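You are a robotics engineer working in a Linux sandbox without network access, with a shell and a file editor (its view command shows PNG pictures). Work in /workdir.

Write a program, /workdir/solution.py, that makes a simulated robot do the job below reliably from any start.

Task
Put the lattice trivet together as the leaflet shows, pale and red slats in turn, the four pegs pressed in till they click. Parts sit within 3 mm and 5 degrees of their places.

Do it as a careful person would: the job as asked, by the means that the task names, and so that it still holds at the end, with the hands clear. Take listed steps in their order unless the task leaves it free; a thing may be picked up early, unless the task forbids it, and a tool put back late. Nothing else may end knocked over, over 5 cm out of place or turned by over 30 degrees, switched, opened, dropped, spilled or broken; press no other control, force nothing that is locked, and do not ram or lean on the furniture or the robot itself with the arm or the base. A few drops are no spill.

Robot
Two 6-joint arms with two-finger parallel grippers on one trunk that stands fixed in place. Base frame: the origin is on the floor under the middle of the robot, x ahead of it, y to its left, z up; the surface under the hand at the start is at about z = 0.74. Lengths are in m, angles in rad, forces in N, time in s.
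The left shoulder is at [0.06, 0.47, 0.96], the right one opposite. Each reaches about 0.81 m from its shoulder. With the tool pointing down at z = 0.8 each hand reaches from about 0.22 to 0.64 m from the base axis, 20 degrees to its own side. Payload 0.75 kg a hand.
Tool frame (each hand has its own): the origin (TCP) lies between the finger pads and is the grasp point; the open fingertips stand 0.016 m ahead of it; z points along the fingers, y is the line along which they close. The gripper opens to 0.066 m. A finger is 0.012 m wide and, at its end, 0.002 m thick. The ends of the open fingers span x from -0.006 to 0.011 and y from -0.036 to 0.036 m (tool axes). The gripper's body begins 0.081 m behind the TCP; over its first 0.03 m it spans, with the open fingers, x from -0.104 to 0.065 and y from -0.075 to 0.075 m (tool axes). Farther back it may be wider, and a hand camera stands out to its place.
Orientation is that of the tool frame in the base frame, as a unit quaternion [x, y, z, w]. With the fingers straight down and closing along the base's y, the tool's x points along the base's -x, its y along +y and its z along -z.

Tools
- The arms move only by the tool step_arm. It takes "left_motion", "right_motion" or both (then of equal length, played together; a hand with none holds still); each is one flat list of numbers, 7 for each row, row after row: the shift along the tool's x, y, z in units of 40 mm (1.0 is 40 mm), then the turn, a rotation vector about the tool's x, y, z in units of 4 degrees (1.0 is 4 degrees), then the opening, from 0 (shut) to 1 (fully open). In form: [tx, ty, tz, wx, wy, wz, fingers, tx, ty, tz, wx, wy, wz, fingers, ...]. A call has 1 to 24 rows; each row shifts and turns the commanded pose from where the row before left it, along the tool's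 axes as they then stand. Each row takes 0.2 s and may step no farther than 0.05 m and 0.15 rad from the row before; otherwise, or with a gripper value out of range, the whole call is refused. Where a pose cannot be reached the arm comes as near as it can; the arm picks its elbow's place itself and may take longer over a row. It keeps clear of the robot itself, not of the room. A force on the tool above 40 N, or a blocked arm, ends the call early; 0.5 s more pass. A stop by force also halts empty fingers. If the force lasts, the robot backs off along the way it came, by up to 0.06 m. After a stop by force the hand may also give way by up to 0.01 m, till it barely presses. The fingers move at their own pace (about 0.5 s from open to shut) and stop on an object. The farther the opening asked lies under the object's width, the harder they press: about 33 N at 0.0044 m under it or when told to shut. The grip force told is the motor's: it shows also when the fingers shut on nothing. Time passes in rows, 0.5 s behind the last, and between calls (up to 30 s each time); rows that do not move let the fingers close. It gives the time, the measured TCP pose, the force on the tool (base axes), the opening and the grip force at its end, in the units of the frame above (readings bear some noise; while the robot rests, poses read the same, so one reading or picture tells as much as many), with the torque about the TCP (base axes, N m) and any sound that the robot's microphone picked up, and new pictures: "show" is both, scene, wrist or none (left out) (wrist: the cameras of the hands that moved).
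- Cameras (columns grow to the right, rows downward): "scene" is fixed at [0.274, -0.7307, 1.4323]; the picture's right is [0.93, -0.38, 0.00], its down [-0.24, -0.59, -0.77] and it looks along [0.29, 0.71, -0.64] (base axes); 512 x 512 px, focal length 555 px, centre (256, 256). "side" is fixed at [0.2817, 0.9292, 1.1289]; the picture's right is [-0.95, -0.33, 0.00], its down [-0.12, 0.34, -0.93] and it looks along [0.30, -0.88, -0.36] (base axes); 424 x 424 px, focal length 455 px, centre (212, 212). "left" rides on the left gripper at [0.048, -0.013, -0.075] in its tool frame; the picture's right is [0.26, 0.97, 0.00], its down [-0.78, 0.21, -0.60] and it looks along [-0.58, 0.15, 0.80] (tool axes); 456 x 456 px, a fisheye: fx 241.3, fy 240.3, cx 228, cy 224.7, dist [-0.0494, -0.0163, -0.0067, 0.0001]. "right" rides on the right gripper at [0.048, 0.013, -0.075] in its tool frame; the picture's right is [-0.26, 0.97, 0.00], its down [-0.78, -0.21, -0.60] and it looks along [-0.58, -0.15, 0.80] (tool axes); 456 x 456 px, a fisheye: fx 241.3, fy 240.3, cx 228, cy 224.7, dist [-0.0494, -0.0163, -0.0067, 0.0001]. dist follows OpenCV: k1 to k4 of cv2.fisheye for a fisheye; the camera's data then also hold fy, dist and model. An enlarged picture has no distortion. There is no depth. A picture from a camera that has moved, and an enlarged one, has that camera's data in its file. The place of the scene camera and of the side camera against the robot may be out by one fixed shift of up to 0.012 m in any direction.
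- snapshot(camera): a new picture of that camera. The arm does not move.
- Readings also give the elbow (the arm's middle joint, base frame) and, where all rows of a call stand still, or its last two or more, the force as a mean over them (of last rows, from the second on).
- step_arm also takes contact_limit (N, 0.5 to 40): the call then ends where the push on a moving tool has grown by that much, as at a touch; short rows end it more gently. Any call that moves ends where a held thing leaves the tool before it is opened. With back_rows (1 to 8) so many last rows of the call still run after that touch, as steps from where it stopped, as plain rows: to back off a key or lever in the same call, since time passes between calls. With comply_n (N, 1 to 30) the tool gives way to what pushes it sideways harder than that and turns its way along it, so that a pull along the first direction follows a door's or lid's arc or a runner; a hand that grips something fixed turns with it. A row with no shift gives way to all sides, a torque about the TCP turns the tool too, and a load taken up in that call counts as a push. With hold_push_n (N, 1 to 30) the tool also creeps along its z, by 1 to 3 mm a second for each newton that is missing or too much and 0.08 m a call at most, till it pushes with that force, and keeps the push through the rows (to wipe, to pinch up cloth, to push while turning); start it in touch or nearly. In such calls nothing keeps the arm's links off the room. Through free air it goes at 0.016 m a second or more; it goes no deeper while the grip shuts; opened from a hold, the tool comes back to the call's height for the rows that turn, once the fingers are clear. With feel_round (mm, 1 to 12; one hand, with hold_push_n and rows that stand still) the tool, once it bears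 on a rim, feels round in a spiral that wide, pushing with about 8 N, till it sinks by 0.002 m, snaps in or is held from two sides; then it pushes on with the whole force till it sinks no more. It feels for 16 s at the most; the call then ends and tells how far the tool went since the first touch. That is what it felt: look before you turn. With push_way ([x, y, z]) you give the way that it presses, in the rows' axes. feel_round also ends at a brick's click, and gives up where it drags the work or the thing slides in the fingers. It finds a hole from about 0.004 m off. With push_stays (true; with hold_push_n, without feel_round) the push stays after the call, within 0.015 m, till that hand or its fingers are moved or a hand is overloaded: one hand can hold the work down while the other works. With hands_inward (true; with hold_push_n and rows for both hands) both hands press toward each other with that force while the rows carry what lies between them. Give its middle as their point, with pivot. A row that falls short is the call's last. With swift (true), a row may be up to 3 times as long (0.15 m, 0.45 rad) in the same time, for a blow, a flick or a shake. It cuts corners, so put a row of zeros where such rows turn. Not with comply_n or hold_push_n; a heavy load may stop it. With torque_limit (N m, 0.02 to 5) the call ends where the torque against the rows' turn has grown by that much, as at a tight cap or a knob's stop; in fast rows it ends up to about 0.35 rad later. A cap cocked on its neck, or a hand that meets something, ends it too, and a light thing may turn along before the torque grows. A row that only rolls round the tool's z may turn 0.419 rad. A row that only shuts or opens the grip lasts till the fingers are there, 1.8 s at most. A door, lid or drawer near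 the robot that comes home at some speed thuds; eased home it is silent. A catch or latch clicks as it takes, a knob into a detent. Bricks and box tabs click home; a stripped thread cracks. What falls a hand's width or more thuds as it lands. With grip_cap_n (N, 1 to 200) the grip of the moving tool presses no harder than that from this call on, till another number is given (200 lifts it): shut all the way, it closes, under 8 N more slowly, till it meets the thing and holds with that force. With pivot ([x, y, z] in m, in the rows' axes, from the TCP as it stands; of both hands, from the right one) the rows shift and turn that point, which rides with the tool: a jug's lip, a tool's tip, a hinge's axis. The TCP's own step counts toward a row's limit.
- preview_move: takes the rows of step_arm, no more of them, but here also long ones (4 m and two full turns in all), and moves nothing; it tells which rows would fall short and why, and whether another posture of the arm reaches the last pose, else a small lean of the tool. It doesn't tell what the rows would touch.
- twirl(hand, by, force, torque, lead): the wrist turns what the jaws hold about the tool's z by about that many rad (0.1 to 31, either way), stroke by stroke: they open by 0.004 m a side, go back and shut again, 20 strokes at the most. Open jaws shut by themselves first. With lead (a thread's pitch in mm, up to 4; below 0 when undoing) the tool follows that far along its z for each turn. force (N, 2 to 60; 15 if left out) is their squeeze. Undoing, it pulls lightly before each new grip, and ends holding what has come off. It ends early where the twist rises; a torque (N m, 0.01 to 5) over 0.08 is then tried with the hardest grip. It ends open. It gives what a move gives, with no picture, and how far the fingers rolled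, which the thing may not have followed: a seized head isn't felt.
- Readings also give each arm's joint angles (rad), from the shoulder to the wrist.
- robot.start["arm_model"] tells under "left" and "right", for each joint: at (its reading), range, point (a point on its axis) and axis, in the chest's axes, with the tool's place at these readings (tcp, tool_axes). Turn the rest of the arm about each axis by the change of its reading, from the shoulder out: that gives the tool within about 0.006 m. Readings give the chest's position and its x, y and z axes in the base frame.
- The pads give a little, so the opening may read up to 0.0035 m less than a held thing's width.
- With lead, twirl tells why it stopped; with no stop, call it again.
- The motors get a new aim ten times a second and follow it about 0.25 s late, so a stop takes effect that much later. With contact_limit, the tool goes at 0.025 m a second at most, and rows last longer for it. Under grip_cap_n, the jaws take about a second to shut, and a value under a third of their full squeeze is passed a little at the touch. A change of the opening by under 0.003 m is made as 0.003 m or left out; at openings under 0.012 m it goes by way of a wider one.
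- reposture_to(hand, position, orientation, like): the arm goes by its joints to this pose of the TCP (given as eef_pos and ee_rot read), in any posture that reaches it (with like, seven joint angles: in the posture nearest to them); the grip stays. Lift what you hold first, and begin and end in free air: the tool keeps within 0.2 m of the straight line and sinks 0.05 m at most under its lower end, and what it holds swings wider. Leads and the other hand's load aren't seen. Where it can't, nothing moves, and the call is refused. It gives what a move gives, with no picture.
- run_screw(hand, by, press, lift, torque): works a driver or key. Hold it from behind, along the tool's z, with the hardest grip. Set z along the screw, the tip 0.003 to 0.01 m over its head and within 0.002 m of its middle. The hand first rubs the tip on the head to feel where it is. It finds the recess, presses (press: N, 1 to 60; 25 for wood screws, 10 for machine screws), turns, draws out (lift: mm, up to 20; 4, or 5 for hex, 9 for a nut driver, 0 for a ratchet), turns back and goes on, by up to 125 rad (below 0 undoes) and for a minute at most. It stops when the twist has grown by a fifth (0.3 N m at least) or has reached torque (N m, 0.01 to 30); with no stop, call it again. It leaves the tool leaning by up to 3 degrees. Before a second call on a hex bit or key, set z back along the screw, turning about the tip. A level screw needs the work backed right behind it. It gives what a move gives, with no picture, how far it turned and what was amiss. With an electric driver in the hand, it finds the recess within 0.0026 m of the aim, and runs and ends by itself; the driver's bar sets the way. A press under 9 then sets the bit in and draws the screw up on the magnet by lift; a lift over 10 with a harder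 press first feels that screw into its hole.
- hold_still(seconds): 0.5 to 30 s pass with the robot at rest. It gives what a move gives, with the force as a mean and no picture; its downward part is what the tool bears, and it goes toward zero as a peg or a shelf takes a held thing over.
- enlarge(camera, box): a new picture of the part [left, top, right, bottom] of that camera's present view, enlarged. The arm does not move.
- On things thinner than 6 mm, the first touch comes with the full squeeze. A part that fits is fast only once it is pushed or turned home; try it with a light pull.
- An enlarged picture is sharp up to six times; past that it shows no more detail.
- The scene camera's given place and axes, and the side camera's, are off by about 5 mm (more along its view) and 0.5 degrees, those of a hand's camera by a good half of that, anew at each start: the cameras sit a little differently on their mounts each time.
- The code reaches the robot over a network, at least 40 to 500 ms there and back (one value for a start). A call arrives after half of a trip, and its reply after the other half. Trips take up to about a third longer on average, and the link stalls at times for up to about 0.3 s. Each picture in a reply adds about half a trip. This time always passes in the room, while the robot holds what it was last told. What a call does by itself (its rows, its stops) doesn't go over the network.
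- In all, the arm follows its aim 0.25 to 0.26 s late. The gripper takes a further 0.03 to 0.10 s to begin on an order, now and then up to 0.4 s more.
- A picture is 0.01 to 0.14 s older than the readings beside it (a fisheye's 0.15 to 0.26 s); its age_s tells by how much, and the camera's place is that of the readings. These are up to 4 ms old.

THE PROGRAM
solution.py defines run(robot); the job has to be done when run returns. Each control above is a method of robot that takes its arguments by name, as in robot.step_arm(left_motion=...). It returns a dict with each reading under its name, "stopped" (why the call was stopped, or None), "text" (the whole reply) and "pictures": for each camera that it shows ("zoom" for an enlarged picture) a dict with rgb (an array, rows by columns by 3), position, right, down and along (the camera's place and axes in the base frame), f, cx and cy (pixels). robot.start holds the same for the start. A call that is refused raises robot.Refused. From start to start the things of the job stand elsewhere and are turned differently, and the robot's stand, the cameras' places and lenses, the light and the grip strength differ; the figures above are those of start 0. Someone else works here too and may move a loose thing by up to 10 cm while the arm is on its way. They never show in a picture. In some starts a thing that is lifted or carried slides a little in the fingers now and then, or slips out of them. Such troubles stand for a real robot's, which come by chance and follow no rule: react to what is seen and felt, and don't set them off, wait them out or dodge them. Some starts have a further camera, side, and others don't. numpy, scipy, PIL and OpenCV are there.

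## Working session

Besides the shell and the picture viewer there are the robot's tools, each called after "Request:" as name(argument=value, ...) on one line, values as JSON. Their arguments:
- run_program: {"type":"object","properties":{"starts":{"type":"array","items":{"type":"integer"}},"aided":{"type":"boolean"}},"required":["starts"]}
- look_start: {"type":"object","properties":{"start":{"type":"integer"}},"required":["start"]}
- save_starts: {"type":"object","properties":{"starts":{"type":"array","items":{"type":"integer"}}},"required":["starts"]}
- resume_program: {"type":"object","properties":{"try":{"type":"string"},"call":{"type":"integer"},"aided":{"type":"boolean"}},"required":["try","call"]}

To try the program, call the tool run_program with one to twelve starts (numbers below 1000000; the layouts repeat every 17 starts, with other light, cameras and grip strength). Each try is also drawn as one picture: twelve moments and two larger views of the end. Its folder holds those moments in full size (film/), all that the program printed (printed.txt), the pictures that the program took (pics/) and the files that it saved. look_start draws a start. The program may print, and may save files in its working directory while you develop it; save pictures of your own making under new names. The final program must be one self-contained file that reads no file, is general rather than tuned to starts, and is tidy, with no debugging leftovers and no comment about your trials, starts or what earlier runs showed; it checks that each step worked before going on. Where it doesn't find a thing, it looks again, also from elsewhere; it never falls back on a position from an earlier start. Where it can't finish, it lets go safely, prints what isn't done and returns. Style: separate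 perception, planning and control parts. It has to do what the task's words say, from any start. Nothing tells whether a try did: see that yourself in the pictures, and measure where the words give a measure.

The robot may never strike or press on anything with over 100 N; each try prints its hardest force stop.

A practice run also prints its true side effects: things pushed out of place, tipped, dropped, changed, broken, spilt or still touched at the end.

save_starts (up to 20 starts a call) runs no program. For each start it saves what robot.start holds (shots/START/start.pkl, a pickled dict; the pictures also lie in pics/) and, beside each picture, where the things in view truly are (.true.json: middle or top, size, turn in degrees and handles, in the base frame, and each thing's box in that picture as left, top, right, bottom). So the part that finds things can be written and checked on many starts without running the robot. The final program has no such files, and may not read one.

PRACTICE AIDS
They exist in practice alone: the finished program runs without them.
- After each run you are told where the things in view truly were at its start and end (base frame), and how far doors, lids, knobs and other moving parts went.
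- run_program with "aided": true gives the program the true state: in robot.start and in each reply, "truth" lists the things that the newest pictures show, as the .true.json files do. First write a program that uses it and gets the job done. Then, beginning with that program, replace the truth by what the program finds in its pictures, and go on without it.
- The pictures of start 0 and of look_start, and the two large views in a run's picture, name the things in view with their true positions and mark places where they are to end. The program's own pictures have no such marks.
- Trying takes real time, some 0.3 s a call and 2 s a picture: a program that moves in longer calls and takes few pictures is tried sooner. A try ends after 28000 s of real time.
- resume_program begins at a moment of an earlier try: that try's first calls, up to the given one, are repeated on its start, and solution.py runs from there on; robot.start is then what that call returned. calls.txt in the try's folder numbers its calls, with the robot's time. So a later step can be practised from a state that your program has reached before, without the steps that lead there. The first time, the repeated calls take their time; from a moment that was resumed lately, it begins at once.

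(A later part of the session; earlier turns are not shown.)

```bash
cd /workdir; cat src/p2_picture.py
```

```text
# =============================================================================
# Perception: pictures
# =============================================================================

def camera_pose(data):
    axes = np.array([data["right"], data["down"], data["along"]]).T
    return pose(Rotation.from_matrix(axes).as_matrix(), data["position"])


class Lens:
    """Maps between points in a camera's frame and its pixels."""

    def __init__(self, data):
        self.size = data["rgb"].shape[0]
        self.focal = np.array([data["f"], data.get("fy", data["f"])])
        self.centre = np.array([data["cx"], data["cy"]])
        self.distortion = np.r_[1, data["dist"]] if data.get("model") == "fisheye" else None

    def project(self, points):
        if self.distortion is None:
            scale = 1 / np.maximum(points[..., 2], 1e-4)
        else:
            radius = norm(points[..., :2]) + 1e-12
            angle = np.minimum(np.arctan2(radius, points[..., 2]), 1.3)
            scale = angle * np.polyval(self.distortion[::-1], angle ** 2) / radius
        return points[..., :2] * scale[..., None] * self.focal + self.centre

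    def open_pixels(self, mount, gap, margin):
        """The pixels that show more than the fingers and the rim of the lens."""
        mask = np.zeros((self.size, self.size), np.uint8)
        if self.distortion is None:
            mask[:] = 1
        else:
            cv2.circle(mask, tuple(int(c) for c in self.centre), int(0.97 * self.focal[0]), 1, -1)
            mask[int(self.centre[1] + 0.7 * self.focal[1]):] = 0
        heights = np.sort(np.r_[FINGER[:, 0], -0.005, -0.06])
        corners = apply(inverse(mount), finger_corners(gap, heights).reshape(-1, 3)).reshape(2, -1, 4, 3)
        for finger in corners:
            for a, b in zip(finger, finger[1:]):
                ends = np.vstack([a, b])
                pixels = self.project((ends[:, None] + ends[None]).reshape(-1, 3) / 2)
                cv2.fillConvexPoly(mask, cv2.convexHull(np.clip(pixels, -5000, 5000).astype(np.int32)), 0)
        mask[[0, -1]] = mask[:, [0, -1]] = 0
        return cv2.distanceTransform(mask, cv2.DIST_L2, 3) > margin


def sample(image, pixels, interpolation=cv2.INTER_LINEAR):
    """An image's values at pixel positions; zero outside of it."""
    count, width = pixels.size // 2, 256
    places = np.resize(np.float32(pixels - 0.5), (count // width + 1, width, 2))
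    return cv2.remap(image, places, None, interpolation).reshape(-1, *image.shape[2:])[:count].reshape(
        pixels.shape[:-1] + image.shape[2:])


# How much a pixel looks like each material, as weights of its log red, green and blue.
CUES = {
    "grey": (-1.0, 0.0, 1.0),
    "dark": (0.8, -1.9, 0.75),
    "red": (1.0, -1.6, 0.5),
    "pale": (-1.7, 1.0, 0.95),
    "brass": (0.2, 0.9, -1.15),
    "wood": (-0.3, 1.3, -1.0),
}


def cue_of(colours, material):
    return colours @ np.float32(CUES[material])


class Picture:
    """A hand camera's picture. Its pose follows the arm's latest calibration."""

    def __init__(self, arm, data, calibrated=True):
        self.arm, self.joints, self.lens = arm, arm.joints, Lens(data)
        self.data, self.rgb, self.offset = data, data["rgb"], pose()
        self.light = cv2.GaussianBlur((self.rgb.astype(np.float32) / 255) ** 2.2, (0, 0), 0.7)
        self.log = np.log(cv2.GaussianBlur(self.rgb.astype(np.float32), (0, 0), 0.7) + 12)
        margin = self.lens.focal[0] * (0.017 if calibrated else 0.06)
        self.usable = self.lens.open_pixels(arm.mount, arm.gap, margin).astype(np.uint8)

    @property
    def pose(self):
        return self.offset @ self.arm.kinematics.tool(self.joints) @ self.arm.mount

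    def align(self, seen, where):
        """Corrects the picture's pose so that a thing seen in it lies at a given pose."""
        self.offset = where @ inverse(seen.pose) @ self.offset

    def edginess(self):
        """How strong an edge runs near each pixel, for eight directions of its normal."""
        down, right = np.gradient(self.log, axis=(0, 1))
        maps = []
        for angle in np.arange(8) * np.pi / 8:
            slope = norm(right * np.float32(np.cos(angle)) + down * np.float32(np.sin(angle))) * self.usable
            slope = cv2.dilate(slope / (slope + 0.08), np.ones((3, 3)))
            maps.append(cv2.GaussianBlur(slope, (0, 0), 1) - 0.5 * cv2.GaussianBlur(slope, (0, 0), 6))
        return np.array(maps, np.float16)

    def cue(self, material, pixels):
        return cue_of(sample(self.log, pixels), material)

    def pixels(self, points):
        return self.lens.project(apply(inverse(self.pose), points))

    def shows(self, points, around=()):
        """Which points lie in the picture, and not behind these things."""
        seen, eye = sample(self.usable, self.pixels(points), cv2.INTER_NEAREST) > 0, self.pose[None, :3, 3]
        for thing in around:
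            back, grown = inverse(thing.pose), thing.shape.boxes + np.array([[-4e-4], [4e-4]])
            seen &= first_hit(apply(back, eye)[0], apply(back, points), grown) > 1
        return seen


# =============================================================================
# Perception: fitting a shape's edges
# =============================================================================

class EdgeSamples:
    """The edges of a shape that a picture should show, and where it does show them."""

    def __init__(self, picture, shape, where, around):
        self.picture, self.shape, self.material = picture, shape, shape.material
        self.to_camera = inverse(picture.pose) @ where
        self.eye = eye = inverse(self.to_camera)[:3, 3]
        edges = shape.edges_from(eye)
        facing = [((eye - edges[:, :3]) * edges[:, i:i + 3]).sum(1) >= 0 for i in (6, 9)]
        edges = edges[np.where(edges[:, 12] > 0, facing[0] | facing[1], facing[0] & facing[1])]
        edges = edges[first_hit(eye, edges[:, :3], shape.boxes + np.array([[3e-4], [-3e-4]])) > 1]
        self.whole_length = edges[:, 13].sum()
        seen = picture.shows(apply(where, edges[:, :3]), around)
        self.points, tangents, self.lengths = edges[seen, :3], edges[seen, 3:6], edges[seen, 13]
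        self.spans = self.project(self.points[:, None] + np.outer(self.lengths, (-0.9, 0.9))[..., None] * tangents[:, None])
        across = np.cross(tangents, unit(eye - self.points))
        self.lengths = self.lengths * norm(across)
        self.across = across = unit(across)
        self.pixels = self.project(self.points)
        along = unit(self.project(self.points + 1e-4 * tangents) - self.pixels)
        moved = (self.project(self.points + 1e-4 * across) - self.pixels) / 1e-4
        normals = moved - along * (moved * along).sum(1)[:, None]
        self.normals, self.scales = unit(normals), norm(normals)
        self.jacobian = np.c_[np.cross(self.points, across), across] * self.scales[:, None]
        sides = [shape.covers(eye, self.points + way * 8e-4 * across) for way in (1, -1)]
        self.polarity = sides[0].astype(int) - sides[1]

    def project(self, points):
        return self.picture.lens.project(apply(self.to_camera, points))

    def slope(self, lines):
        light = sample(self.picture.light, lines)
        return 0.4 * norm(np.gradient(light, axis=1) / (light.mean(1, keepdims=True) + 0.01))

    def search(self, width, by_material):
        """Offset and strength of the picture's edge near each sample."""
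        step = max(0.5, width / 5)
        offsets = np.arange(-int(3 * width / step) - 3, int(3 * width / step) + 4) * step
        lines = self.pixels[:, None] + offsets[None, :, None] * self.normals[:, None]
        if by_material:
            slope = np.gradient(self.picture.cue(self.material, lines), axis=1)
            slope = np.maximum(slope * self.polarity[:, None], 0)
        else:
            slope = self.slope(lines)
        slope = slope / step * sample(self.picture.usable, lines, cv2.INTER_NEAREST)
        weights = (slope * np.exp(-0.25 * (offsets / width) ** 2)) ** 4
        return (weights @ offsets) / (weights.sum(1) + 1e-30), weights.max(1) ** 0.25

    def contrast(self):
        """How much more the shape's side of each sample looks like its material."""
        steps = np.array([-2.2, 2.2])[None, :, None] * self.normals[:, None]
        cue = self.picture.cue(self.material, self.pixels[:, None] + steps)
        return (cue[:, 1] - cue[:, 0]) * self.polarity

    def purity(self):
        """How free the shape's side of each sample is of edges that aren't the shape's own."""
        inside = self.points[:, None] + np.outer(self.polarity, np.linspace(0, 0.009, 28))[..., None] * self.across[:, None]
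        covered = self.shape.covers(self.eye, inside.reshape(-1, 3)).reshape(inside.shape[:2])
        slope, weights = self.foreign_slope(inside)
        return 1 / (1 + ((slope * covered * (weights > 0)).max(1) / 0.06) ** 4 * (self.shape is not PEG))

    def foreign_slope(self, lines):
        """The picture's slope along lines on the shape, and its pixels per point away from the shape's own edges."""
        foreign, pixels = self.picture.usable.copy(), self.project(lines)
        cv2.polylines(foreign, np.round(self.spans - 0.5).astype(np.int32), False, 0, 5)
        steps = np.maximum(norm(np.gradient(pixels, axis=1)), 0.3)
        return self.slope(pixels) / steps, steps * sample(foreign, pixels, cv2.INTER_NEAREST)

    def directions(self):
        """Which of eight directions each sample's normal has, and weights that favour the rare ones."""
        directions = np.round(np.arctan2(*self.normals.T[::-1]) * 8 / np.pi).astype(int) % 8
        return directions, np.bincount(directions)[directions] ** -0.5


def agreement(edges, poses):
    """Where edge samples show at each of many poses near their own, and how strong an edge runs there."""
    picture, some = edges.picture, np.s_[::1 + len(edges.points) // 200]
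    pixels = picture.lens.project(apply(inverse(picture.pose) @ poses, edges.points[some]))
    columns, rows = np.moveaxis(np.clip(pixels, 0, picture.lens.size - 1).astype(int), -1, 0)
    return pixels, np.float32(picture.edginess[edges.directions()[0][some], rows, columns]), some


def likely_poses(picture, guess, poses, count, around=()):
    """Those of many poses near a guess whose edges agree best with a picture, and differ."""
    edges = EdgeSamples(picture, guess.shape, guess.pose, around)
    pixels, strengths, some = agreement(edges, poses)
    scores, chosen = strengths @ edges.directions()[1][some], []
    while len(chosen) < count and len(edges.points):
        best = np.argmax(scores)
        chosen.append(poses[best])
        scores[norm(pixels - pixels[best]).max(1) < 5] = -np.inf
    return chosen


def best_pose(pictures, guess, poses, around=()):
    """The one of many poses near a guess at which the most edge shows in all pictures, and how much."""
    scores = np.zeros(len(poses))
    for picture in pictures:
        edges = EdgeSamples(picture, guess.shape, guess.pose, around)
        _, strengths, some = agreement(edges, poses)
        scores += (strengths - 0.1) @ edges.lengths[some] * some.step
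    return scores.max(), poses[np.argmax(scores)]


def widths_from(pixels):
    """Ever narrower search widths for a first guess that may be this far off."""
    return list(np.geomspace(max(pixels, 2), 1.7, int(4 * np.log(max(pixels, 2) / 1.7)) + 2)) + [1.4, 1.2, 1.2]


def fit_edges(pictures, guess, pixels, spread, around=(), axes=np.eye(3), by_material=True):
    """Fits a thing to pictures; spread is the guess's doubt in turn and shift along axes."""
    shape, where = guess.shape, guess.pose
    into_axes = np.kron(np.eye(2), axes.T @ where[:3, :3]) / np.asarray(spread)[:, None]
    prior = into_axes.T @ into_axes
    for width in widths_from(pixels):
        information, pull = prior.copy(), prior @ twist_of(inverse(where) @ guess.pose)
        found = []
        for picture in pictures:
            edges = EdgeSamples(picture, shape, where, around)
            if len(edges.points) > 5:
                offsets, strengths = edges.search(width, by_material and width > 1.5)
                found.append((edges, offsets, np.minimum(strengths / 0.05, 1)))
        if not found:
            return Thing(shape, guess.pose, 0)
        jacobian = np.vstack([edges.jacobian for edges, _, _ in found])
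        offsets, strengths = [np.concatenate([item[i] for item in found]) for i in (1, 2)]
        step = np.zeros(6)
        for robustness in (1.5, 0.6, 0.35):
            misses = offsets - jacobian @ step
            weighted = jacobian.T * strengths / (1 + (misses / (robustness * width)) ** 2) / (0.8 * width) ** 2
            step = np.linalg.solve(information + weighted @ jacobian, pull + weighted @ offsets)
        where = where @ nudge(step)
    matches = strengths * np.exp(-(misses / 0.8) ** 2)
    lengths = np.concatenate([edges.lengths for edges, _, _ in found])
    outline = np.concatenate([edges.polarity != 0 for edges, _, _ in found]) * lengths
    contrast = np.concatenate([np.clip(edges.contrast() / 0.12, 0, 1) for edges, _, _ in found])
    thing = Thing(shape, where, outline @ (np.sqrt(matches) * contrast) / (outline.sum() + 1e-9))
    thing.evidence = lengths @ (matches - 0.35)
    weights = np.concatenate([edges.directions()[1] for edges, _, _ in found])
    thing.match = weights @ (matches * np.concatenate([edges.purity() for edges, _, _ in found])) / weights.sum()
    thing.seen = max(edges.lengths.sum() / edges.whole_length for edges, _, _ in found)
    thing.information = weighted @ jacobian
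    return thing


# =============================================================================
# Perception: finding things on the table
# =============================================================================

FAIR_MATCH, SURE_MATCH = 0.42, 0.5
LEVEL_SPREAD = (1e-4, 1e-4, 0.02, 0.004, 0.004, 1e-5)
MAP_CORNER, MAP_CELL, MAP_SHAPE = np.array([0.10, -0.70]), 0.002, (400, 700)


def map_points(heights):
    points = np.empty(MAP_SHAPE + (3,), np.float32)
    rows, columns = np.indices(MAP_SHAPE, sparse=True)
    points[..., 0], points[..., 1] = MAP_CORNER[0] + rows * MAP_CELL, MAP_CORNER[1] + columns * MAP_CELL
    points[..., 2] = heights
    return points


def from_above(pictures, heights):
    """The pictures' log colours at these heights over the map, less their median, and where they hold."""
    points = map_points(heights)
    total, count = np.zeros(MAP_SHAPE + (3,), np.float32), np.zeros(MAP_SHAPE, np.float32)
    for picture in pictures:
        steepness = unit(np.float32(picture.pose[:3, 3]) - points)[..., 2]
        cells = np.nonzero(steepness > 0.45)
        pixels = picture.pixels(points[cells])
        weights = sample(picture.usable, pixels, cv2.INTER_NEAREST) * (steepness[cells] - 0.45) ** 2
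        if weights.any():
            colours = sample(picture.log, pixels)
            total[cells] += (colours - np.median(colours[weights > 0][::9], 0)) * weights[:, None]
            count[cells] += weights
    return total / (count[..., None] + 1e-9), np.float32(count > 0.005)


def stencil(rectangles, border, yaw, reach):
    """Kernels for an outline of rectangles (middle x, half length, half width): its rim, and its border on each side."""
    rows, columns = (np.indices((2 * reach + 1,) * 2) - reach) * MAP_CELL
    local = np.dstack([rows, columns]) @ turn(yaw * Z)[:2, :2]
    inside = np.array([np.subtract(halves, np.abs(local - (x, 0))) for x, *halves in rectangles])
    core, whole, grown = [np.clip((inside + more * border) / MAP_CELL + 0.5, 0, 1).prod(-1).max(0) for more in (-2, 0, 1)]
    kernels = [whole - core, (grown - whole) * (local[..., 1] > 0), (grown - whole) * (local[..., 1] < 0)]
    return [np.float32(kernel / kernel.sum()) for kernel in kernels]


def peaks(scores, least, count, apart):
    """The cells of the best scores that lie apart from each other."""
    best = (scores > least) & (scores == cv2.dilate(scores, np.ones((2 * int(apart / MAP_CELL) + 1,) * 2)))
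    return sorted(map(tuple, np.argwhere(best)), key=lambda cell: -scores[cell])[:count]


def find_outline(cue, holds, outlines, border, yaws, least, count, apart):
    """Places (x, y, yaw) where one of some outlines, each made of rectangles, stands out from its border on the map."""
    reach = int(max(np.hypot(abs(x) + a + border, b + border) for x, a, b in np.vstack(outlines)) / MAP_CELL) + 1
    rows, columns = np.nonzero(holds)
    if not len(rows):
        return []
    window = np.s_[rows.min():rows.max() + 1, columns.min():columns.max() + 1]
    layers = np.dstack([cue * holds, holds])[window]
    scores, headings = np.zeros((2,) + layers.shape[:2], np.float32)
    for rectangles, yaw in itertools.product(outlines, yaws):
        totals = np.array([cv2.filter2D(layers, -1, kernel, borderType=cv2.BORDER_CONSTANT)
                           for kernel in stencil(rectangles, border, yaw, reach)])
        (rim, left, right), shares = totals[..., 0] / np.maximum(totals[..., 1], 0.05), totals[..., 1]
        beside = (left * shares[1] + right * shares[2]) / np.maximum(shares[1] + shares[2], 0.05)
        uneven = 0.4 * np.abs(left - right) * np.minimum(shares[1], shares[2])
        score = (rim - beside - uneven) * np.clip(1.4 * np.minimum(shares[0], shares[1:].mean(0)) - 0.3, 0, 1)
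        headings[score > scores], scores = yaw, np.maximum(scores, score)
    corner = MAP_CORNER + np.array([rows.min(), columns.min()]) * MAP_CELL
    return [(*(corner + np.array(cell) * MAP_CELL), headings[cell]) for cell in peaks(scores, least, count, apart)]


def find_frame(picture, heading, steps):
    """The frame with the parts of these steps, anywhere in one picture and the way round nearer to heading; or None."""
    yaws, reds = heading + np.arange(-15, 15) * 6 * DEG, [STEPS[step][1] for step in steps if STEPS[step][0] is RED_SLAT]
    colours, holds = from_above([picture], TABLE + 0.012)
    places = find_outline(cue_of(colours, "grey"), holds, [[(0, *FRAME.INNER)]], 0.016, yaws, 0.03, 3, 0.04)
    if reds:
        colours, holds = from_above([picture], TABLE + 0.032)
        stripes = [(place[0, 3], *RED_SLAT.size[1::-1] / 2) for place in reds]
        places = find_outline(cue_of(colours, "red"), holds, [stripes], 0.012, yaws, 0.03, 3, 0.02) + places
    found = []
    for x, y, yaw in places:
        frame = Thing(FRAME, flat_pose(x, y, TABLE + FRAME_HEIGHT, yaw))
        for pixels in (14, 4):
            if steps:
                frame = track_trivet(picture, frame.pose, steps)
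            else:
                frame = fit_edges([picture], frame, pixels, (0.06,) * 3 + (0.02,) * 3)
        if frame.seen > 0.3 and (frame.match > SURE_MATCH if steps else frame.score > 0.6):
            found.append(frame)
            if frame.match > 0.6:
                break
    return max(found, key=lambda frame: frame.evidence, default=None)


def plainness(pictures, part, around):
    """How free a bar's faces are of edges that cross them, as notches do where the part's pose has none."""
    shape, crossed, total = part.shape, 0, 1e-9
    (half, side, top), shares = shape.bounds[1], np.linspace(-0.6, 0.6, 4)
    ring = [(0, way * side, share * top) for way in (-1, 1) for share in shares]
    ring += [(0, share * side, way * top) for way in (-1, 1) for share in shares]
    lines = np.array(ring)[:, None] + np.outer(np.arange(2 * MM - half, half - 2 * MM, MM), X)
    points = lines.reshape(-1, 3)
    for picture in pictures * (shape is not PEG):
        edges = EdgeSamples(picture, shape, part.pose, around)
        seen = np.abs(first_hit(edges.eye, points, shape.boxes) - 1) < 1e-3
        seen[seen] = picture.shows(apply(part.pose, points[seen]), around)
        slope, weights = edges.foreign_slope(lines)
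        weights = weights * seen.reshape(weights.shape)
        crossed, total = crossed + (weights * slope ** 4 / (slope ** 4 + 0.07 ** 4)).sum(), total + weights.sum()
    return np.exp(-3 * max(crossed / total - 0.02, 0))


def fit_resting(picture, guess, around):
    """Fits a thing that is taken to rest as the guess does; a fit close by is preferred."""
    tilt = 0.04 if guess.shape is PEG else 0.01
    fits = [fit_edges([picture], guess, pixels, (tilt, tilt, 0.15, reach, reach, 0.0015), around)
            for pixels, reach in ((4, 0.003), (8, 0.006), (20, 0.015))]
    for part in fits:
        part.score *= plainness([picture], part, around)
    return max(fits, key=lambda part: merit(part) * part.seen * (1 - 10 * norm(part.position - guess.position)))


def fit_seated(pictures, shape, place, around):
    """Fits a part that should lie in a place, but may stand proud of it; an end bar may have slid."""
    pitch = 0.009 / shape.size[0] * (shape is not PEG)
    starts = [place @ shift(rise * Z) @ spin(Y, way * pitch) for rise, way in ((0, 0), (0.0045, 1), (0.0045, -1), (0.009, 0))]
    if shape is END_BAR and pictures:
        x, y, yaw = combinations(*[np.arange(-5, 6) * 0.0015] * 2, np.arange(-7, 8) * 0.012)
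        starts += likely_poses(pictures[-1], Thing(shape, place), place @ flat_pose(x, y, 0, yaw), 2, around)
    fits = [fit_edges(pictures, Thing(shape, start), 4, (0.02,) * 3 + (0.003,) * 3, around, by_material=False)
            for start in starts]
    return max(fits, key=lambda fit: fit.match + 0.05 * (fit is fits[0]))


def is_seated(part, place):
    """Whether a part is seen to lie in a place; an end bar may lie a little aside, as its pegs draw it in."""
    leeway = np.array([0.008, 0.008, 0.0045]) if part.shape is END_BAR else 0.0045
    return part.match > FAIR_MATCH and norm((part.points - apply(place, part.shape.points)) / leeway).max() < 1


HELD_SPREAD = (0.015, 0.1, 0.015, 0.004, 0.0005, 0.003)


def fit_held(pictures, guess, around=()):
    """Fits a thing that lies flat between the pads of the first picture's hand, and may have slid."""
    tool, grid = pictures[0].arm.tool, np.arange(-5, 6) * 0.0016
    x, z, pitch = combinations(grid, grid[1:-1], np.arange(-14, 15) * (0.06 if guess.shape is PEG else 0.016))
    pad = tool @ shift(FINGERTIP - 0.006 * Z)
    poses = pad @ flat_pose(x, 0, z, 0) @ spin(Y, pitch) @ inverse(pad) @ guess.pose
    fits = [fit_edges(pictures, Thing(guess.shape, where), 2.5, HELD_SPREAD, around, tool[:3, :3], False)
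            for where in [guess.pose] + likely_poses(pictures[-1], guess, poses, 4, around)]
    return max(fits, key=lambda fit: fit.match + 0.05 * (fit is fits[0]))


def fit_held_closely(close_up, guesses):
    """Refines guesses of a held thing in an enlarged picture."""
    axes = close_up.arm.tool[:3, :3]
    fits = [fit_edges([close_up], guess, pixels, HELD_SPREAD, (), axes, False) for guess in guesses for pixels in (4, 9)]
    return max(fits, key=lambda fit: fit.match)


def is_made_out(held):
    """Whether the fit of a held part is good enough to go by."""
    return held.match > (SURE_MATCH if held.shape is PEG else 0.4)


def find_hole(picture, guess, around):
    """Where an end bar's hole shows in the plane of the bar's top: a rim of steep shading in a plain face."""
    offsets = np.stack(combinations(*[np.arange(-100, 101) * 0.2 * MM] * 2, [0]), 1)
    points, distances = guess + offsets.reshape(201, 201, 3), norm(offsets).reshape(201, 201)
    shown = np.float32(picture.shows(guess + offsets, around).reshape(201, 201))
    slope = np.hypot(*np.gradient(cv2.GaussianBlur(sample(picture.log, picture.pixels(points)).mean(2), (0, 0), 1)))
    steep = slope ** 2 / (slope ** 2 + max(0.018, 2 * np.median(slope)) ** 2)
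    rings = [np.float32(np.abs(distances[60:-60, 60:-60] - HOLE_RIM - more * MM) < 0.75 * MM) for more in (-0.45, 1.05)]
    rim, face = [cv2.filter2D(steep * shown, -1, ring) / np.maximum(cv2.filter2D(shown, -1, ring), 0.6 * ring.sum())
                 for ring in rings]
    scores = (rim - face) * (distances < 0.012)
    note('hole', scores.max(), offsets[np.argmax(scores)] * 1000)
    return guess + offsets[np.argmax(scores)] if scores.max() > 0.22 else None


def find_peg_over_hole(close_ups, peg, hole, hand):
    """The pose of a held peg against a hole, from enlarged pictures that show both; or None."""
    views, weight, pull = {}, 0.02 * np.eye(3), np.zeros(3)
    for picture in close_ups:
        sight = hole - picture.pose[:3, 3]
        pixels = picture.lens.focal[0] / norm(sight) * MM
        fits = [fit_edges([picture], peg, doubt * pixels, (0.03,) * 3 + (0.002,) * 3, [hand], by_material=doubt > 2)
                for doubt in (1.5, 4)]
        seen = max(fits, key=lambda fit: fit.match)
        found = find_hole(picture, hole, [seen, hand])
        note('over', picture.arm.side, [round(float(f.match), 2) for f in fits], seen.seen, (tip_of(seen.pose) - tip_of(peg.pose)) * 1000, picture=picture, things=[seen])
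        if found is not None and seen.match > 0.4:
            across = np.eye(3) - np.outer(unit(sight), unit(sight))
            weight, pull = weight + across, pull + across @ (tip_of(seen.pose) - tip_of(peg.pose) + hole - found)
            views[picture] = tip_of(seen.pose)
    if not views:
        return None
    guess = Thing(PEG, shift(np.linalg.solve(weight, pull)) @ peg.pose)
    for picture, tip in views.items():
        picture.offset = shift(tip_of(guess.pose) - tip)
    return fit_edges(views, guess, 4, (0.03,) * 3 + (0.001,) * 3, [hand], by_material=False).pose


def track_trivet(picture, where, steps, around=()):
    """Fits the frame, with the parts of these steps in it, near where it was."""
    guess, grid = Thing(assembly(tuple(sorted(steps))), where), np.arange(-6, 7) * 0.002
    x, y, yaw = combinations(grid, grid, np.arange(-4, 5) * 0.014)
    spread = (0.004, 0.004, 0.02, 0.003, 0.003, 0.0015)
    fits = [fit_edges([picture], Thing(guess.shape, start), 3, spread, around, by_material=False)
            for start in likely_poses(picture, guess, where @ flat_pose(x, y, 0, yaw), 2, around)]
    return max(fits, key=lambda fit: fit.match, default=guess)
```

```bash
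cd /workdir; cat src/p2x_find.py src/p3_calib.py
```

```text
# =============================================================================
# Perception: what else stands on the table
# =============================================================================

BOARD = block("board", 0.33, 0.24, BOARD_THICKNESS, rounding=0.012)
HOLDER = block("peg holder", 0.220, 0.026, 0.028, (-0.09, -0.03, 0.03, 0.09))
HOLDER_OFFSET = 0.098
LEAFLET = Shape("leaflet", "grey", [[[0, -0.23, 0], [0.12, 0.23, 0.30]]])
LEAFLET_LEAN = 27 * DEG
CLOTH_LAYERS = ((0.008, 0.03), (0.03, 0.06), (0.055, 0.09))


def disc(diameter):
    return cv2.getStructuringElement(cv2.MORPH_ELLIPSE, (int(diameter / MAP_CELL) | 1,) * 2)


def blobs(mask, narrowest):
    """The outlines, in cells, of those patches of a mask that are this wide."""
    mask = cv2.morphologyEx(np.uint8(mask), cv2.MORPH_OPEN, disc(narrowest))
    return cv2.findContours(mask, cv2.RETR_EXTERNAL, cv2.CHAIN_APPROX_NONE)[0]


def square(middle, half):
    return middle + half * box_points([[-1, -1, 0], [1, 1, 0]], 0.5)


def footprints(things, margin=0.0):
    """The cells of the map that things cover, or come this near to."""
    mask = np.zeros(MAP_SHAPE, np.uint8)
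    for thing in things:
        cells = (thing.points[:, 1::-1] - MAP_CORNER[::-1]) / MAP_CELL
        cv2.fillConvexPoly(mask, cv2.convexHull(np.round(cells).astype(np.int32)), 1)
    return cv2.dilate(mask, disc(2 * margin)) > 0


def best_views(pictures, points, count=3):
    """The pictures that show points most fully and from nearest by."""
    merits = [picture.shows(points).mean() ** 2 / norm(picture.pose[:3, 3] - points.mean(0)) ** 2 for picture in pictures]
    return [pictures[i] for i in np.argsort(merits)[::-1][:count] if merits[i] > 0.2 * max(merits)]


def find_table(colours, holds):
    """The cells of the map that belong to the table."""
    bare = (np.ptp(colours, axis=2) < 0.16) & (colours.mean(2) > -0.8) & (holds > 0)
    outline = cv2.convexHull(max(blobs(bare, 0.02), key=cv2.contourArea))
    return cv2.fillConvexPoly(np.zeros(MAP_SHAPE, np.uint8), outline, 1) > 0


def find_cloths(colours, holds):
    """Wide patches of strong colour, as heaps that rise towards their middle and reach into what is unseen."""
    vivid = cv2.morphologyEx(np.uint8((colours[..., 0] - colours[..., 1:].min(2) > 0.28) & (holds > 0)),
                             cv2.MORPH_CLOSE, disc(0.03))
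    cloths = []
    for outline in blobs(vivid, 0.036):
        if cv2.contourArea(outline) * MAP_CELL ** 2 > 0.004:
            patch = cv2.fillPoly(np.zeros(MAP_SHAPE, np.uint8), [outline], 1)
            patch |= cv2.dilate(patch, disc(0.06)) & np.uint8(~colours.any(2))
            cv2.fillConvexPoly(patch, cv2.convexHull(cv2.findNonZero(patch)), 1)
            inward, boxes = cv2.distanceTransform(patch, cv2.DIST_L2, 5) * MAP_CELL, []
            for inset, height in CLOTH_LAYERS:
                spots = MAP_CORNER + np.argwhere(inward > inset) * MAP_CELL
                strips = np.array_split(spots, 5) if len(spots) > 50 else []
                boxes += [[[*strip.min(0), 0], [*strip.max(0), height]] for strip in strips]
            cloths.append(Thing(Shape("cloth", "cloth", boxes), shift(TABLE * Z)))
    return cloths


def find_leaflet(colours, holds, boards):
    """The leaflet beyond the boards, from the white band along its foot."""
    middle, points = np.mean([board.position for board in boards], 0), map_points(TABLE)
    beyond = (points[..., 0] > middle[0] + 0.11) & (np.abs(points[..., 1] - middle[1]) < 0.235)
    cue, yaws = np.clip(cue_of(colours, "grey"), 0, 0.25), np.arange(84, 97, 2) * DEG
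    feet = find_outline(cue, holds * beyond, [[(0, 0.21, 0.015)]], 0.02, yaws, 0.0, 1, 0.1)
    return [Thing(LEAFLET, flat_pose(x, middle[1], TABLE, yaw - np.pi / 2) @ shift(-0.02 * X) @ spin(Y, LEAFLET_LEAN))
            for x, _, yaw in feet]


def find_boards(pictures):
    colours, holds = from_above(pictures, TABLE + 0.008)
    cue, yaws = np.clip(cue_of(colours, "wood"), -0.03, 0.12), np.arange(-30, 31, 1.5) * DEG
    x, y, yaw = combinations(np.arange(-10, 11) * 0.003, np.arange(-10, 11) * 0.003, np.arange(-3, 4) * 0.012)
    slips, boards = flat_pose(x, y, 0, yaw), []
    for x, y, yaw in find_outline(cue, holds, [[(0, *BOARD.size[:2] / 2)]], 0.008, yaws, 0.02, 2, 0.2):
        guess = Thing(BOARD, flat_pose(x, y, TABLE, yaw))
        views = best_views(pictures, guess.points, 4)
        start = Thing(BOARD, best_pose(views, guess, guess.pose @ slips)[1])
        boards.append(fit_edges(views, start, 4, LEVEL_SPREAD, by_material=False))
    return boards


def find_holder(pictures, boards):
    """The peg holder along the outer side of one of the boards."""
    x, y, yaw = combinations(np.arange(-16, 17) * 0.002, np.arange(-4, 5) * 0.002, np.arange(-2, 3) * 0.015)
    fits = []
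    for board in boards:
        guess = Thing(HOLDER, board.pose @ shift([0, np.sign(board.position[1]) * HOLDER_OFFSET, BOARD_THICKNESS]))
        views = best_views(pictures, guess.points)
        fits += [fit_edges(views, Thing(HOLDER, start), 2, LEVEL_SPREAD, by_material=False)
                 for start in likely_poses(views[0], guess, guess.pose @ flat_pose(x, y, 0, yaw), 3)]
    return max(fits, key=lambda fit: fit.match)


def find_fixtures(pictures):
    """The table's cells, and what stands on it apart from the trivet's parts: both boards first, then the holder."""
    boards, (colours, holds) = find_boards(pictures), from_above(pictures, TABLE + 0.008)
    if len(boards) < 2 or boards[0].position[1] * boards[1].position[1] > 0:
        raise Trouble("the boards with the parts are not in sight")
    stock = boards + [find_holder(pictures, boards)]
    beside = holds * (ground(map_points(TABLE), stock) == TABLE)
    return find_table(colours, holds), stock + find_leaflet(colours, holds, boards) + find_cloths(colours, beside)


def board_match(pictures, board):
    """How well pictures bear out that a board lies where it did."""
    return max((fit_edges([picture], board, 6, (1e-4, 1e-4, 0.01, 0.003, 0.003, 0.001), by_material=False).match
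                for picture in best_views(pictures, board.points, 4)), default=0)


def follow_boards(pictures, scene):
    """Notes where boards lie that are better seen in another place; tells whether any are."""
    boards, moved = scene.fixtures[:2], False
    for found in find_boards(pictures):
        board = min(boards, key=lambda board: norm(found.position - board.position))
        if norm(found.points - board.points).max() > 0.01 and board_match(pictures, found) > board_match(pictures, board) + 0.1:
            board.pose, moved = found.pose, True
    if moved:
        scene.fixtures[2] = find_holder(pictures, boards)
    return moved


# =============================================================================
# Perception: the loose parts
# =============================================================================

# The least and the greatest redness, yellowness and brightness of each part against the table.
TINTS = {RUNNER: [(-0.2, -0.4, -3), (0.27, 0.3, -0.25)], END_BAR: [(-0.3, -0.5, -1), (0.25, 0.0, 0.7)],
         PALE_SLAT: [(-0.4, -0.18, -0.2), (0.04, 0.16, 2)], RED_SLAT: [(0.28, -0.4, -3), (2, 0.4, 0.2)],
         PEG: [(-0.2, 0.2, -3), (0.4, 2, 2)]}
PEG_HEIGHTS = TABLE + np.arange(9, 60, 5) * MM
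PEG_WAYS = np.vstack([spin(Z, np.arange(count) * 2 * np.pi / count) @ spin(Y, tilt * DEG) for tilt, count in
                      ((0, 1), (180, 1), (25, 8), (52, 18), (PEG_LYING / DEG, 24), (105, 20), (130, 14), (155, 8))])


def colours_at(picture, points):
    return sample(picture.log, picture.pixels(points))[picture.shows(points)]


def table_colour(pictures, frame):
    """The log colour that a camera gives the lit table around the frame."""
    ring = apply(frame.pose, box_points([[-0.17, -0.11, -0.025], [0.17, 0.11, -0.025]], 0.01))
    ring = ring[box_distance(apply(inverse(frame.pose), ring), FRAME.bounds) > 0.015]
    colours = np.vstack([colours_at(picture, ring) for picture in pictures])
    return np.median(colours[colours[:, 1] >= np.median(colours[:, 1])], 0)


def colour_match(pictures, part):
    """How well a part has its own colour, from 0 to 1."""
    core = apply(part.pose, np.outer(np.linspace(-0.4, 0.4, 9) * part.shape.size[0], X))
    colours = np.vstack([colours_at(picture, core) - picture.arm.table_colour for picture in pictures])
    red, green, blue = np.median(colours, 0) if len(colours) else np.zeros(3)
    tint = np.array([red - green, green - blue, (red + green + blue) / 3])
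    return np.exp(-(max(box_distance(tint, np.array(TINTS[part.shape])), 0) / 0.07) ** 2)


def laid_down(shape, where, face, supports):
    """How a bar comes to rest at a level place when it is rolled by so many quarter turns."""
    along = np.linspace(-0.49, 0.49, 24) * shape.size[0]
    height, width = shape.size[2 - face % 2], shape.size[1 + face % 2]
    heights = ground(apply(where, along[:, None, None] * X + np.outer([-0.2, 0.2], width * Y)), supports).max(1)
    near, far = combinations(np.arange(12), np.arange(12, 24))
    slopes = (heights[far] - heights[near]) / (along[far] - along[near])
    middles = heights[near] - slopes * along[near]
    best = np.argmax(middles - 1e-5 * np.abs(slopes))
    return (flat_pose(*where[:2, 3], middles[best], yaw_of(where)) @ spin(Y, -np.arctan(slopes[best]))
            @ shift(height / 2 * Z) @ spin(X, face * np.pi / 2))


def fit_loose(pictures, guess, around, tilt=0.03, yaw=0.06):
    """Fits a part whose rest is only roughly known."""
    part = fit_edges(pictures, guess, 5, (tilt, tilt, yaw, 0.006, 0.006, 0.003), around)
    groups = [[picture] for picture in pictures] if guess.shape is PEG else [pictures]
    part.score *= max(colour_match(group, part) for group in groups) * plainness(pictures, part, around)
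    return part


def rest_match(peg, things):
    """How well things would bear a peg as it lies, from 0 to 1. It may stand on either end, or in a hole."""
    head, shaft = clearance(peg.points.reshape(2, -1, 3), things)
    if peg.pose[2, 2] > 0.9:
        solid = [thing for thing in things if thing.shape not in (HOLDER, END_BAR, FRAME)]
        miss = max(shaft, -head, -clearance(peg.points[None], solid)[0])
    else:
        miss = max(abs(head), 1.5 * abs(head - shaft) * (peg.pose[2, 2] > -0.98))
    return np.exp(-(max(miss - 0.004, 0) / 0.005) ** 2)


def brass_along_shaft(picture, peg, around):
    """How long a stretch of a peg's shaft shows brass beside its head, less the stretch that doesn't."""
    points, eye = apply(peg, np.outer(np.arange(8, 30, 3), -MM * Z)), picture.pose[:3, 3]
    beside = norm(np.cross(unit(points - eye), peg[:3, 3] - eye)) > 0.011
    across = np.outer([-3, 0, 3], unit(np.cross(peg[:3, 2], peg[:3, 3] - eye))) * MM
    cues = picture.cue("brass", picture.pixels(points + across[:, None])).max(0)
    brass = np.clip((cues - cue_of(picture.arm.table_colour, "brass")) / 0.35 - 1, -1, 1)
    return 3 * MM * brass @ (beside & picture.shows(points, around))


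def peg_at(pictures, spot, around):
    """The peg whose head lies near a spot, whichever way it points."""
    around = [thing for thing in around if distance_from(thing, spot) < 0.06]
    views = best_views(pictures, square(spot, 0.02))
    slips = flat_pose(*combinations(*[np.arange(-3, 4) * 0.002] * 2, np.arange(-2, 3) * 0.003), 0)
    scores, starts = zip(*[best_pose(views, Thing(PEG, way), slips @ way, around) for way in shift(spot) @ PEG_WAYS])
    scores = [score + sum(brass_along_shaft(view, start, around) for view in views)
              + 0.01 * rest_match(Thing(PEG, start), around) for score, start in zip(scores, starts)]
    order = np.argsort(scores)
    lying = order[np.isclose(PEG_WAYS[order, 2, 2], np.cos(PEG_LYING))]
    fits = [fit_loose(views, Thing(PEG, starts[i]), around, tilt, 0.2)
            for tilt, ways in ((0.15, {0, *order[-3:]}), (0.03, [1, *lying[-2:]])) for i in ways]
    for fit in fits:
        fit.score *= rest_match(fit, around) * np.clip(fit.evidence / 0.028, 0, 1)
    return max(fits, key=lambda fit: merit(fit) * max(fit.evidence, MM) ** 0.3)


def brass_patches(pictures, height):
    """How well all pictures agree on a brass patch as large as a peg's head, at a height over each cell of the map."""
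    patch, *sides = stencil([(0, 0.008, 0.008)], 0.006, 0, 8)
    total, count = 0, 0
    for picture in pictures:
        colours, holds = from_above([picture], height)
        cue = cv2.morphologyEx(np.clip(cue_of(colours, "brass"), 0, 0.7), cv2.MORPH_CLOSE, disc(0.014))
        holds = cv2.erode(holds, disc(0.012))
        total = total + holds * np.sqrt(np.maximum(cv2.filter2D(cue, -1, patch - np.mean(sides, 0)), 0))
        count = count + holds
    return (total / (count + 0.2)) ** 2


def find_pegs(pictures, cue, holds, around, count):
    """Pegs at any height and slant, apart from those among the things around; wide yellow things are passed over."""
    wide = cv2.morphologyEx(np.uint8(cv2.blur(cue, (7, 7)) > 0.45), cv2.MORPH_OPEN, disc(0.03))
    holds = holds * (cv2.distanceTransform(1 - wide, cv2.DIST_L2, 5) * MAP_CELL > 0.07)
    scores, pegs = np.dstack([brass_patches(pictures, height) * holds for height in PEG_HEIGHTS]), []
    known = [thing.position for thing in around if thing.shape is PEG]
    for cell in peaks(scores.max(2), 0.08, count + 7, 0.012):
        head = np.r_[MAP_CORNER + np.multiply(cell, MAP_CELL), PEG_HEIGHTS[np.argmax(scores[cell])]]
        if len(pegs) < count + 3 and all(norm(head - other) > 0.016 for other in known):
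            pegs.append(peg_at(pictures, head, around))
            pegs[-1].score *= min(scores[cell].max() / 0.2, 1) ** 0.5
            note('spot', head * 1000, float(scores[cell].max()), merit(pegs[-1]))
    return pegs


def find_bars(shape, supports, pictures, cue, holds, around, count):
    """Bars that stand or lie; the frame, which is full of their likes, gets few of the tries."""
    half = shape.size[0] / 2
    outlines = [[(0, half, width)] for width in {RUNNER: [0.008], END_BAR: [0.013]}.get(shape, [0.008, 0.013])]
    yaws = np.linspace(0, np.pi, int(300 * half), endpoint=False)
    along, across, twist = combinations(np.arange(-8, 9) * 0.002, np.arange(-5, 6) * 0.002, np.arange(-3, 4) * 0.003)
    slips = flat_pose(along, across, 0, twist / half)
    found, tries = [], {False: count + 6, True: 4}
    for x, y, yaw in find_outline(np.clip(cue, -0.15, 0.4), holds, outlines, 0.012, yaws, 0.02, 50, 0.016):
        level, fits = flat_pose(x, y, 0, yaw), []
        sure = [part for part in found if merit(part) > 0.5]
        on_frame = any(distance_from(thing, np.array([x, y, TABLE])) < 0.005 for thing in supports if thing.shape is FRAME)
        if len(sure) >= count or not tries[on_frame]:
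            continue
        if any((np.abs(apply(inverse(level), part.position[None])[0, :2]) < (half, 0.012)).all() for part in sure):
            continue
        for face in range(2 if shape is END_BAR else 4):
            guess = Thing(shape, laid_down(shape, level, face, supports))
            views = best_views(pictures, guess.points)
            fits += [fit_loose(views, Thing(shape, start), around) for start in
                     likely_poses(views[0], guess, level @ slips @ inverse(level) @ guess.pose, 2, around)]
        found = distinct(sorted(found + sorted(fits, key=merit)[-1:], key=merit, reverse=True))
        tries[on_frame] -= 1
    return found


def merit(part):
    return part.score * part.match


def credit(part, scene):
    """How likely a find is real; parts seldom stray far from the boards, pegs from their holder."""
    homes = [thing for thing in scene.fixtures if thing.shape is (HOLDER if part.shape is PEG else BOARD)]
    away = min(distance_from(home, part.position) for home in homes)
    return (merit(part) + 0.2 * part.match) * (1 - 0.4 * np.clip(away / 0.15 - 1, 0, 1))


def overlaps(part, other):
    """Whether two finds take up much the same room."""
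    margin = -0.002 if part.shape is PEG and other.shape is not PEG else 0.003
    inside = box_distance(apply(inverse(other.pose), part.points), other.shape.bounds) < margin
    return inside.mean() > 0.3


def distinct(parts, others=()):
    """Those of the parts that overlap neither an earlier one nor the others."""
    kept = []
    for part in parts:
        if not any(overlaps(part, other) for other in [*others, *kept]):
            kept.append(part)
    return kept


def is_sure(part, close):
    """Whether a find can be relied on; a close look asks less of its colours."""
    return merit(part) > (0.27 if part.shape is PEG else 0.28 if close and part.match > SURE_MATCH else 0.42)


def find_parts(pictures, scene, shapes, region=True):
    """The parts of these shapes that are missing from the scene, as far as they show in a region of the map.

    Gives those that are sure, and hunches that would need a closer look.
    """
    around, points = scene.things(), map_points(TABLE)
    clutter = [thing for thing in around if thing.shape is LEAFLET or thing.shape.material == "cloth"]
    supports = [thing for thing in around if thing not in clutter + scene.loose]
    boards = np.float32(ground(points, [thing for thing in supports if thing.shape is BOARD]))
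    heights = np.maximum(ground(points, supports), cv2.blur(cv2.dilate(boards, disc(0.06)), (25, 25)))
    colours, holds = from_above(pictures, heights + 0.010)
    holds *= ~footprints(clutter + [TRUNK], 0.012) & region
    found, hunches = [], []
    for shape in filter(scene.missing, shapes):
        count, free = scene.missing(shape), holds * ~footprints(scene.loose + found, 0.003)
        finder = find_pegs if shape is PEG else functools.partial(find_bars, shape, supports)
        parts = finder(pictures, cue_of(colours, shape.material), free, around + found, count)
        parts = distinct(sorted(parts, key=lambda part: -credit(part, scene)), found + scene.parts())
        found += [part for part in parts if is_sure(part, region is not True)][:count]
        hunches += parts
    return found, [hunch for hunch in hunches if distinct([hunch], found)]


# =============================================================================
# Perception: calibrating the arms
# =============================================================================

def locate_camera(arm, pictures):
    """The camera's pose in the tool frame, from the open fingertips in its pictures."""
    blend = Picture(arm, dict(pictures[0].data, rgb=np.median([picture.rgb for picture in pictures], 0)))
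    blend.usable[:] = 1
    camera = arm.mount[:3, 3]
    guess = Thing(Fingertips(arm.gap, camera), arm.tool @ shift(camera))
    tips = fit_edges([blend], guess, 9, (0.004,) * 6)
    return shift(camera) @ inverse(tips.pose) @ blend.pose if tips.score > 0.6 else arm.mount


class Sighting:
    """The frame as one picture showed it, while it stood at its stay'th place."""

    JOINT_DOUBT = 0.001

    def __init__(self, picture, frame, stay):
        self.arm, self.joints, self.stay = picture.arm, picture.joints, stay
        self.in_camera = inverse(picture.pose) @ frame.pose
        tools = self.arm.kinematics.tool(self.joints + self.JOINT_DOUBT * np.eye(6))
        swings = twist_of(inverse(frame.pose) @ tools @ self.arm.mount @ self.in_camera)
        covariance = 2 * np.linalg.inv(frame.information + np.eye(6)) + swings.T @ swings + 2e-8 * np.eye(6)
        self.weight = np.linalg.cholesky(np.linalg.inv(covariance)).T

    @property
    def pose(self):
        return self.arm.kinematics.tool(self.joints) @ self.arm.mount @ self.in_camera


def solve_calibration(arms, sightings, stays):
    """The arms' corrected kinematics, the frame's last place, and how far each sighting can be trusted."""
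    doubt = np.array([15, 8, 8, 50, 30, 30, 4, 5, 4, 4, 2, 1.5, 4, 4, 4, 1, 1, 1.5]) * 1e-3
    stay_of = np.unique(stays, return_inverse=True)[1]
    arm_of = np.array([arms.index(sighting.arm) for sighting in sightings])
    joints, in_camera, weights = [np.array([getattr(sighting, name) for sighting in sightings])
                                  for name in ("joints", "in_camera", "weight")]

    def unpack(values):
        models = [Kinematics(arm.side, part * doubt) for arm, part in zip(arms, values[:36].reshape(2, 18))]
        x, y, yaw = values[36:].reshape(-1, 3).T
        return models, flat_pose(x, y, TABLE + FRAME_HEIGHT, yaw)

    def misfits(values):
        models, places = unpack(values)
        cameras = np.zeros((len(sightings), 4, 4))
        for i, arm in enumerate(arms):
            cameras[arm_of == i] = models[i].tool(joints[arm_of == i]) @ arm.mount
        return (weights @ twist_of(inverse(places[stay_of]) @ cameras @ in_camera)[..., None])[..., 0]

    def residuals(values, trust):
        return np.r_[(misfits(values) * trust[:, None]).ravel(), values[:36]]

    lasts = {stay: sighting.pose for stay, sighting in zip(stay_of, sightings)}
    values = np.r_[np.zeros(36), np.ravel([[*where[:2, 3], yaw_of(where)] for where in lasts.values()])]
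    trust = np.ones(len(sightings))
    for limit in (30, 10, 5, 4):
        values = least_squares(residuals, values, args=(trust,), loss="soft_l1", f_scale=2, x_scale="jac",
                               max_nfev=8).x
        trust = 1 / (1 + (norm(misfits(values)) / limit) ** 4)
    models, places = unpack(values)
    return models, places[-1], 1 / (1 + (norm(misfits(values)) / 7) ** 4)


def calibrate(arms, sightings):
    """Corrects the arms' kinematics, allowing for one unseen move of the frame; gives its place and the trust."""
    stays = np.array([sighting.stay for sighting in sightings])
    solution = solve_calibration(arms, sightings, stays)
    if (solution[2][stays == stays[-1]] < 0.5).sum() > 1:
        splits = [stays + (np.arange(len(stays)) >= at) for at in np.flatnonzero(stays == stays[-1])[1:]]
        other, split = max(((solve_calibration(arms, sightings, split), split) for split in splits),
                           key=lambda option: option[0][2].sum())
        if other[2].sum() > solution[2].sum() + 1.3:
            solution = other
            for sighting, stay in zip(sightings, split):
                sighting.stay = stay
    for arm, model in zip(arms, solution[0]):
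        arm.kinematics = model
    return solution[1:]
```

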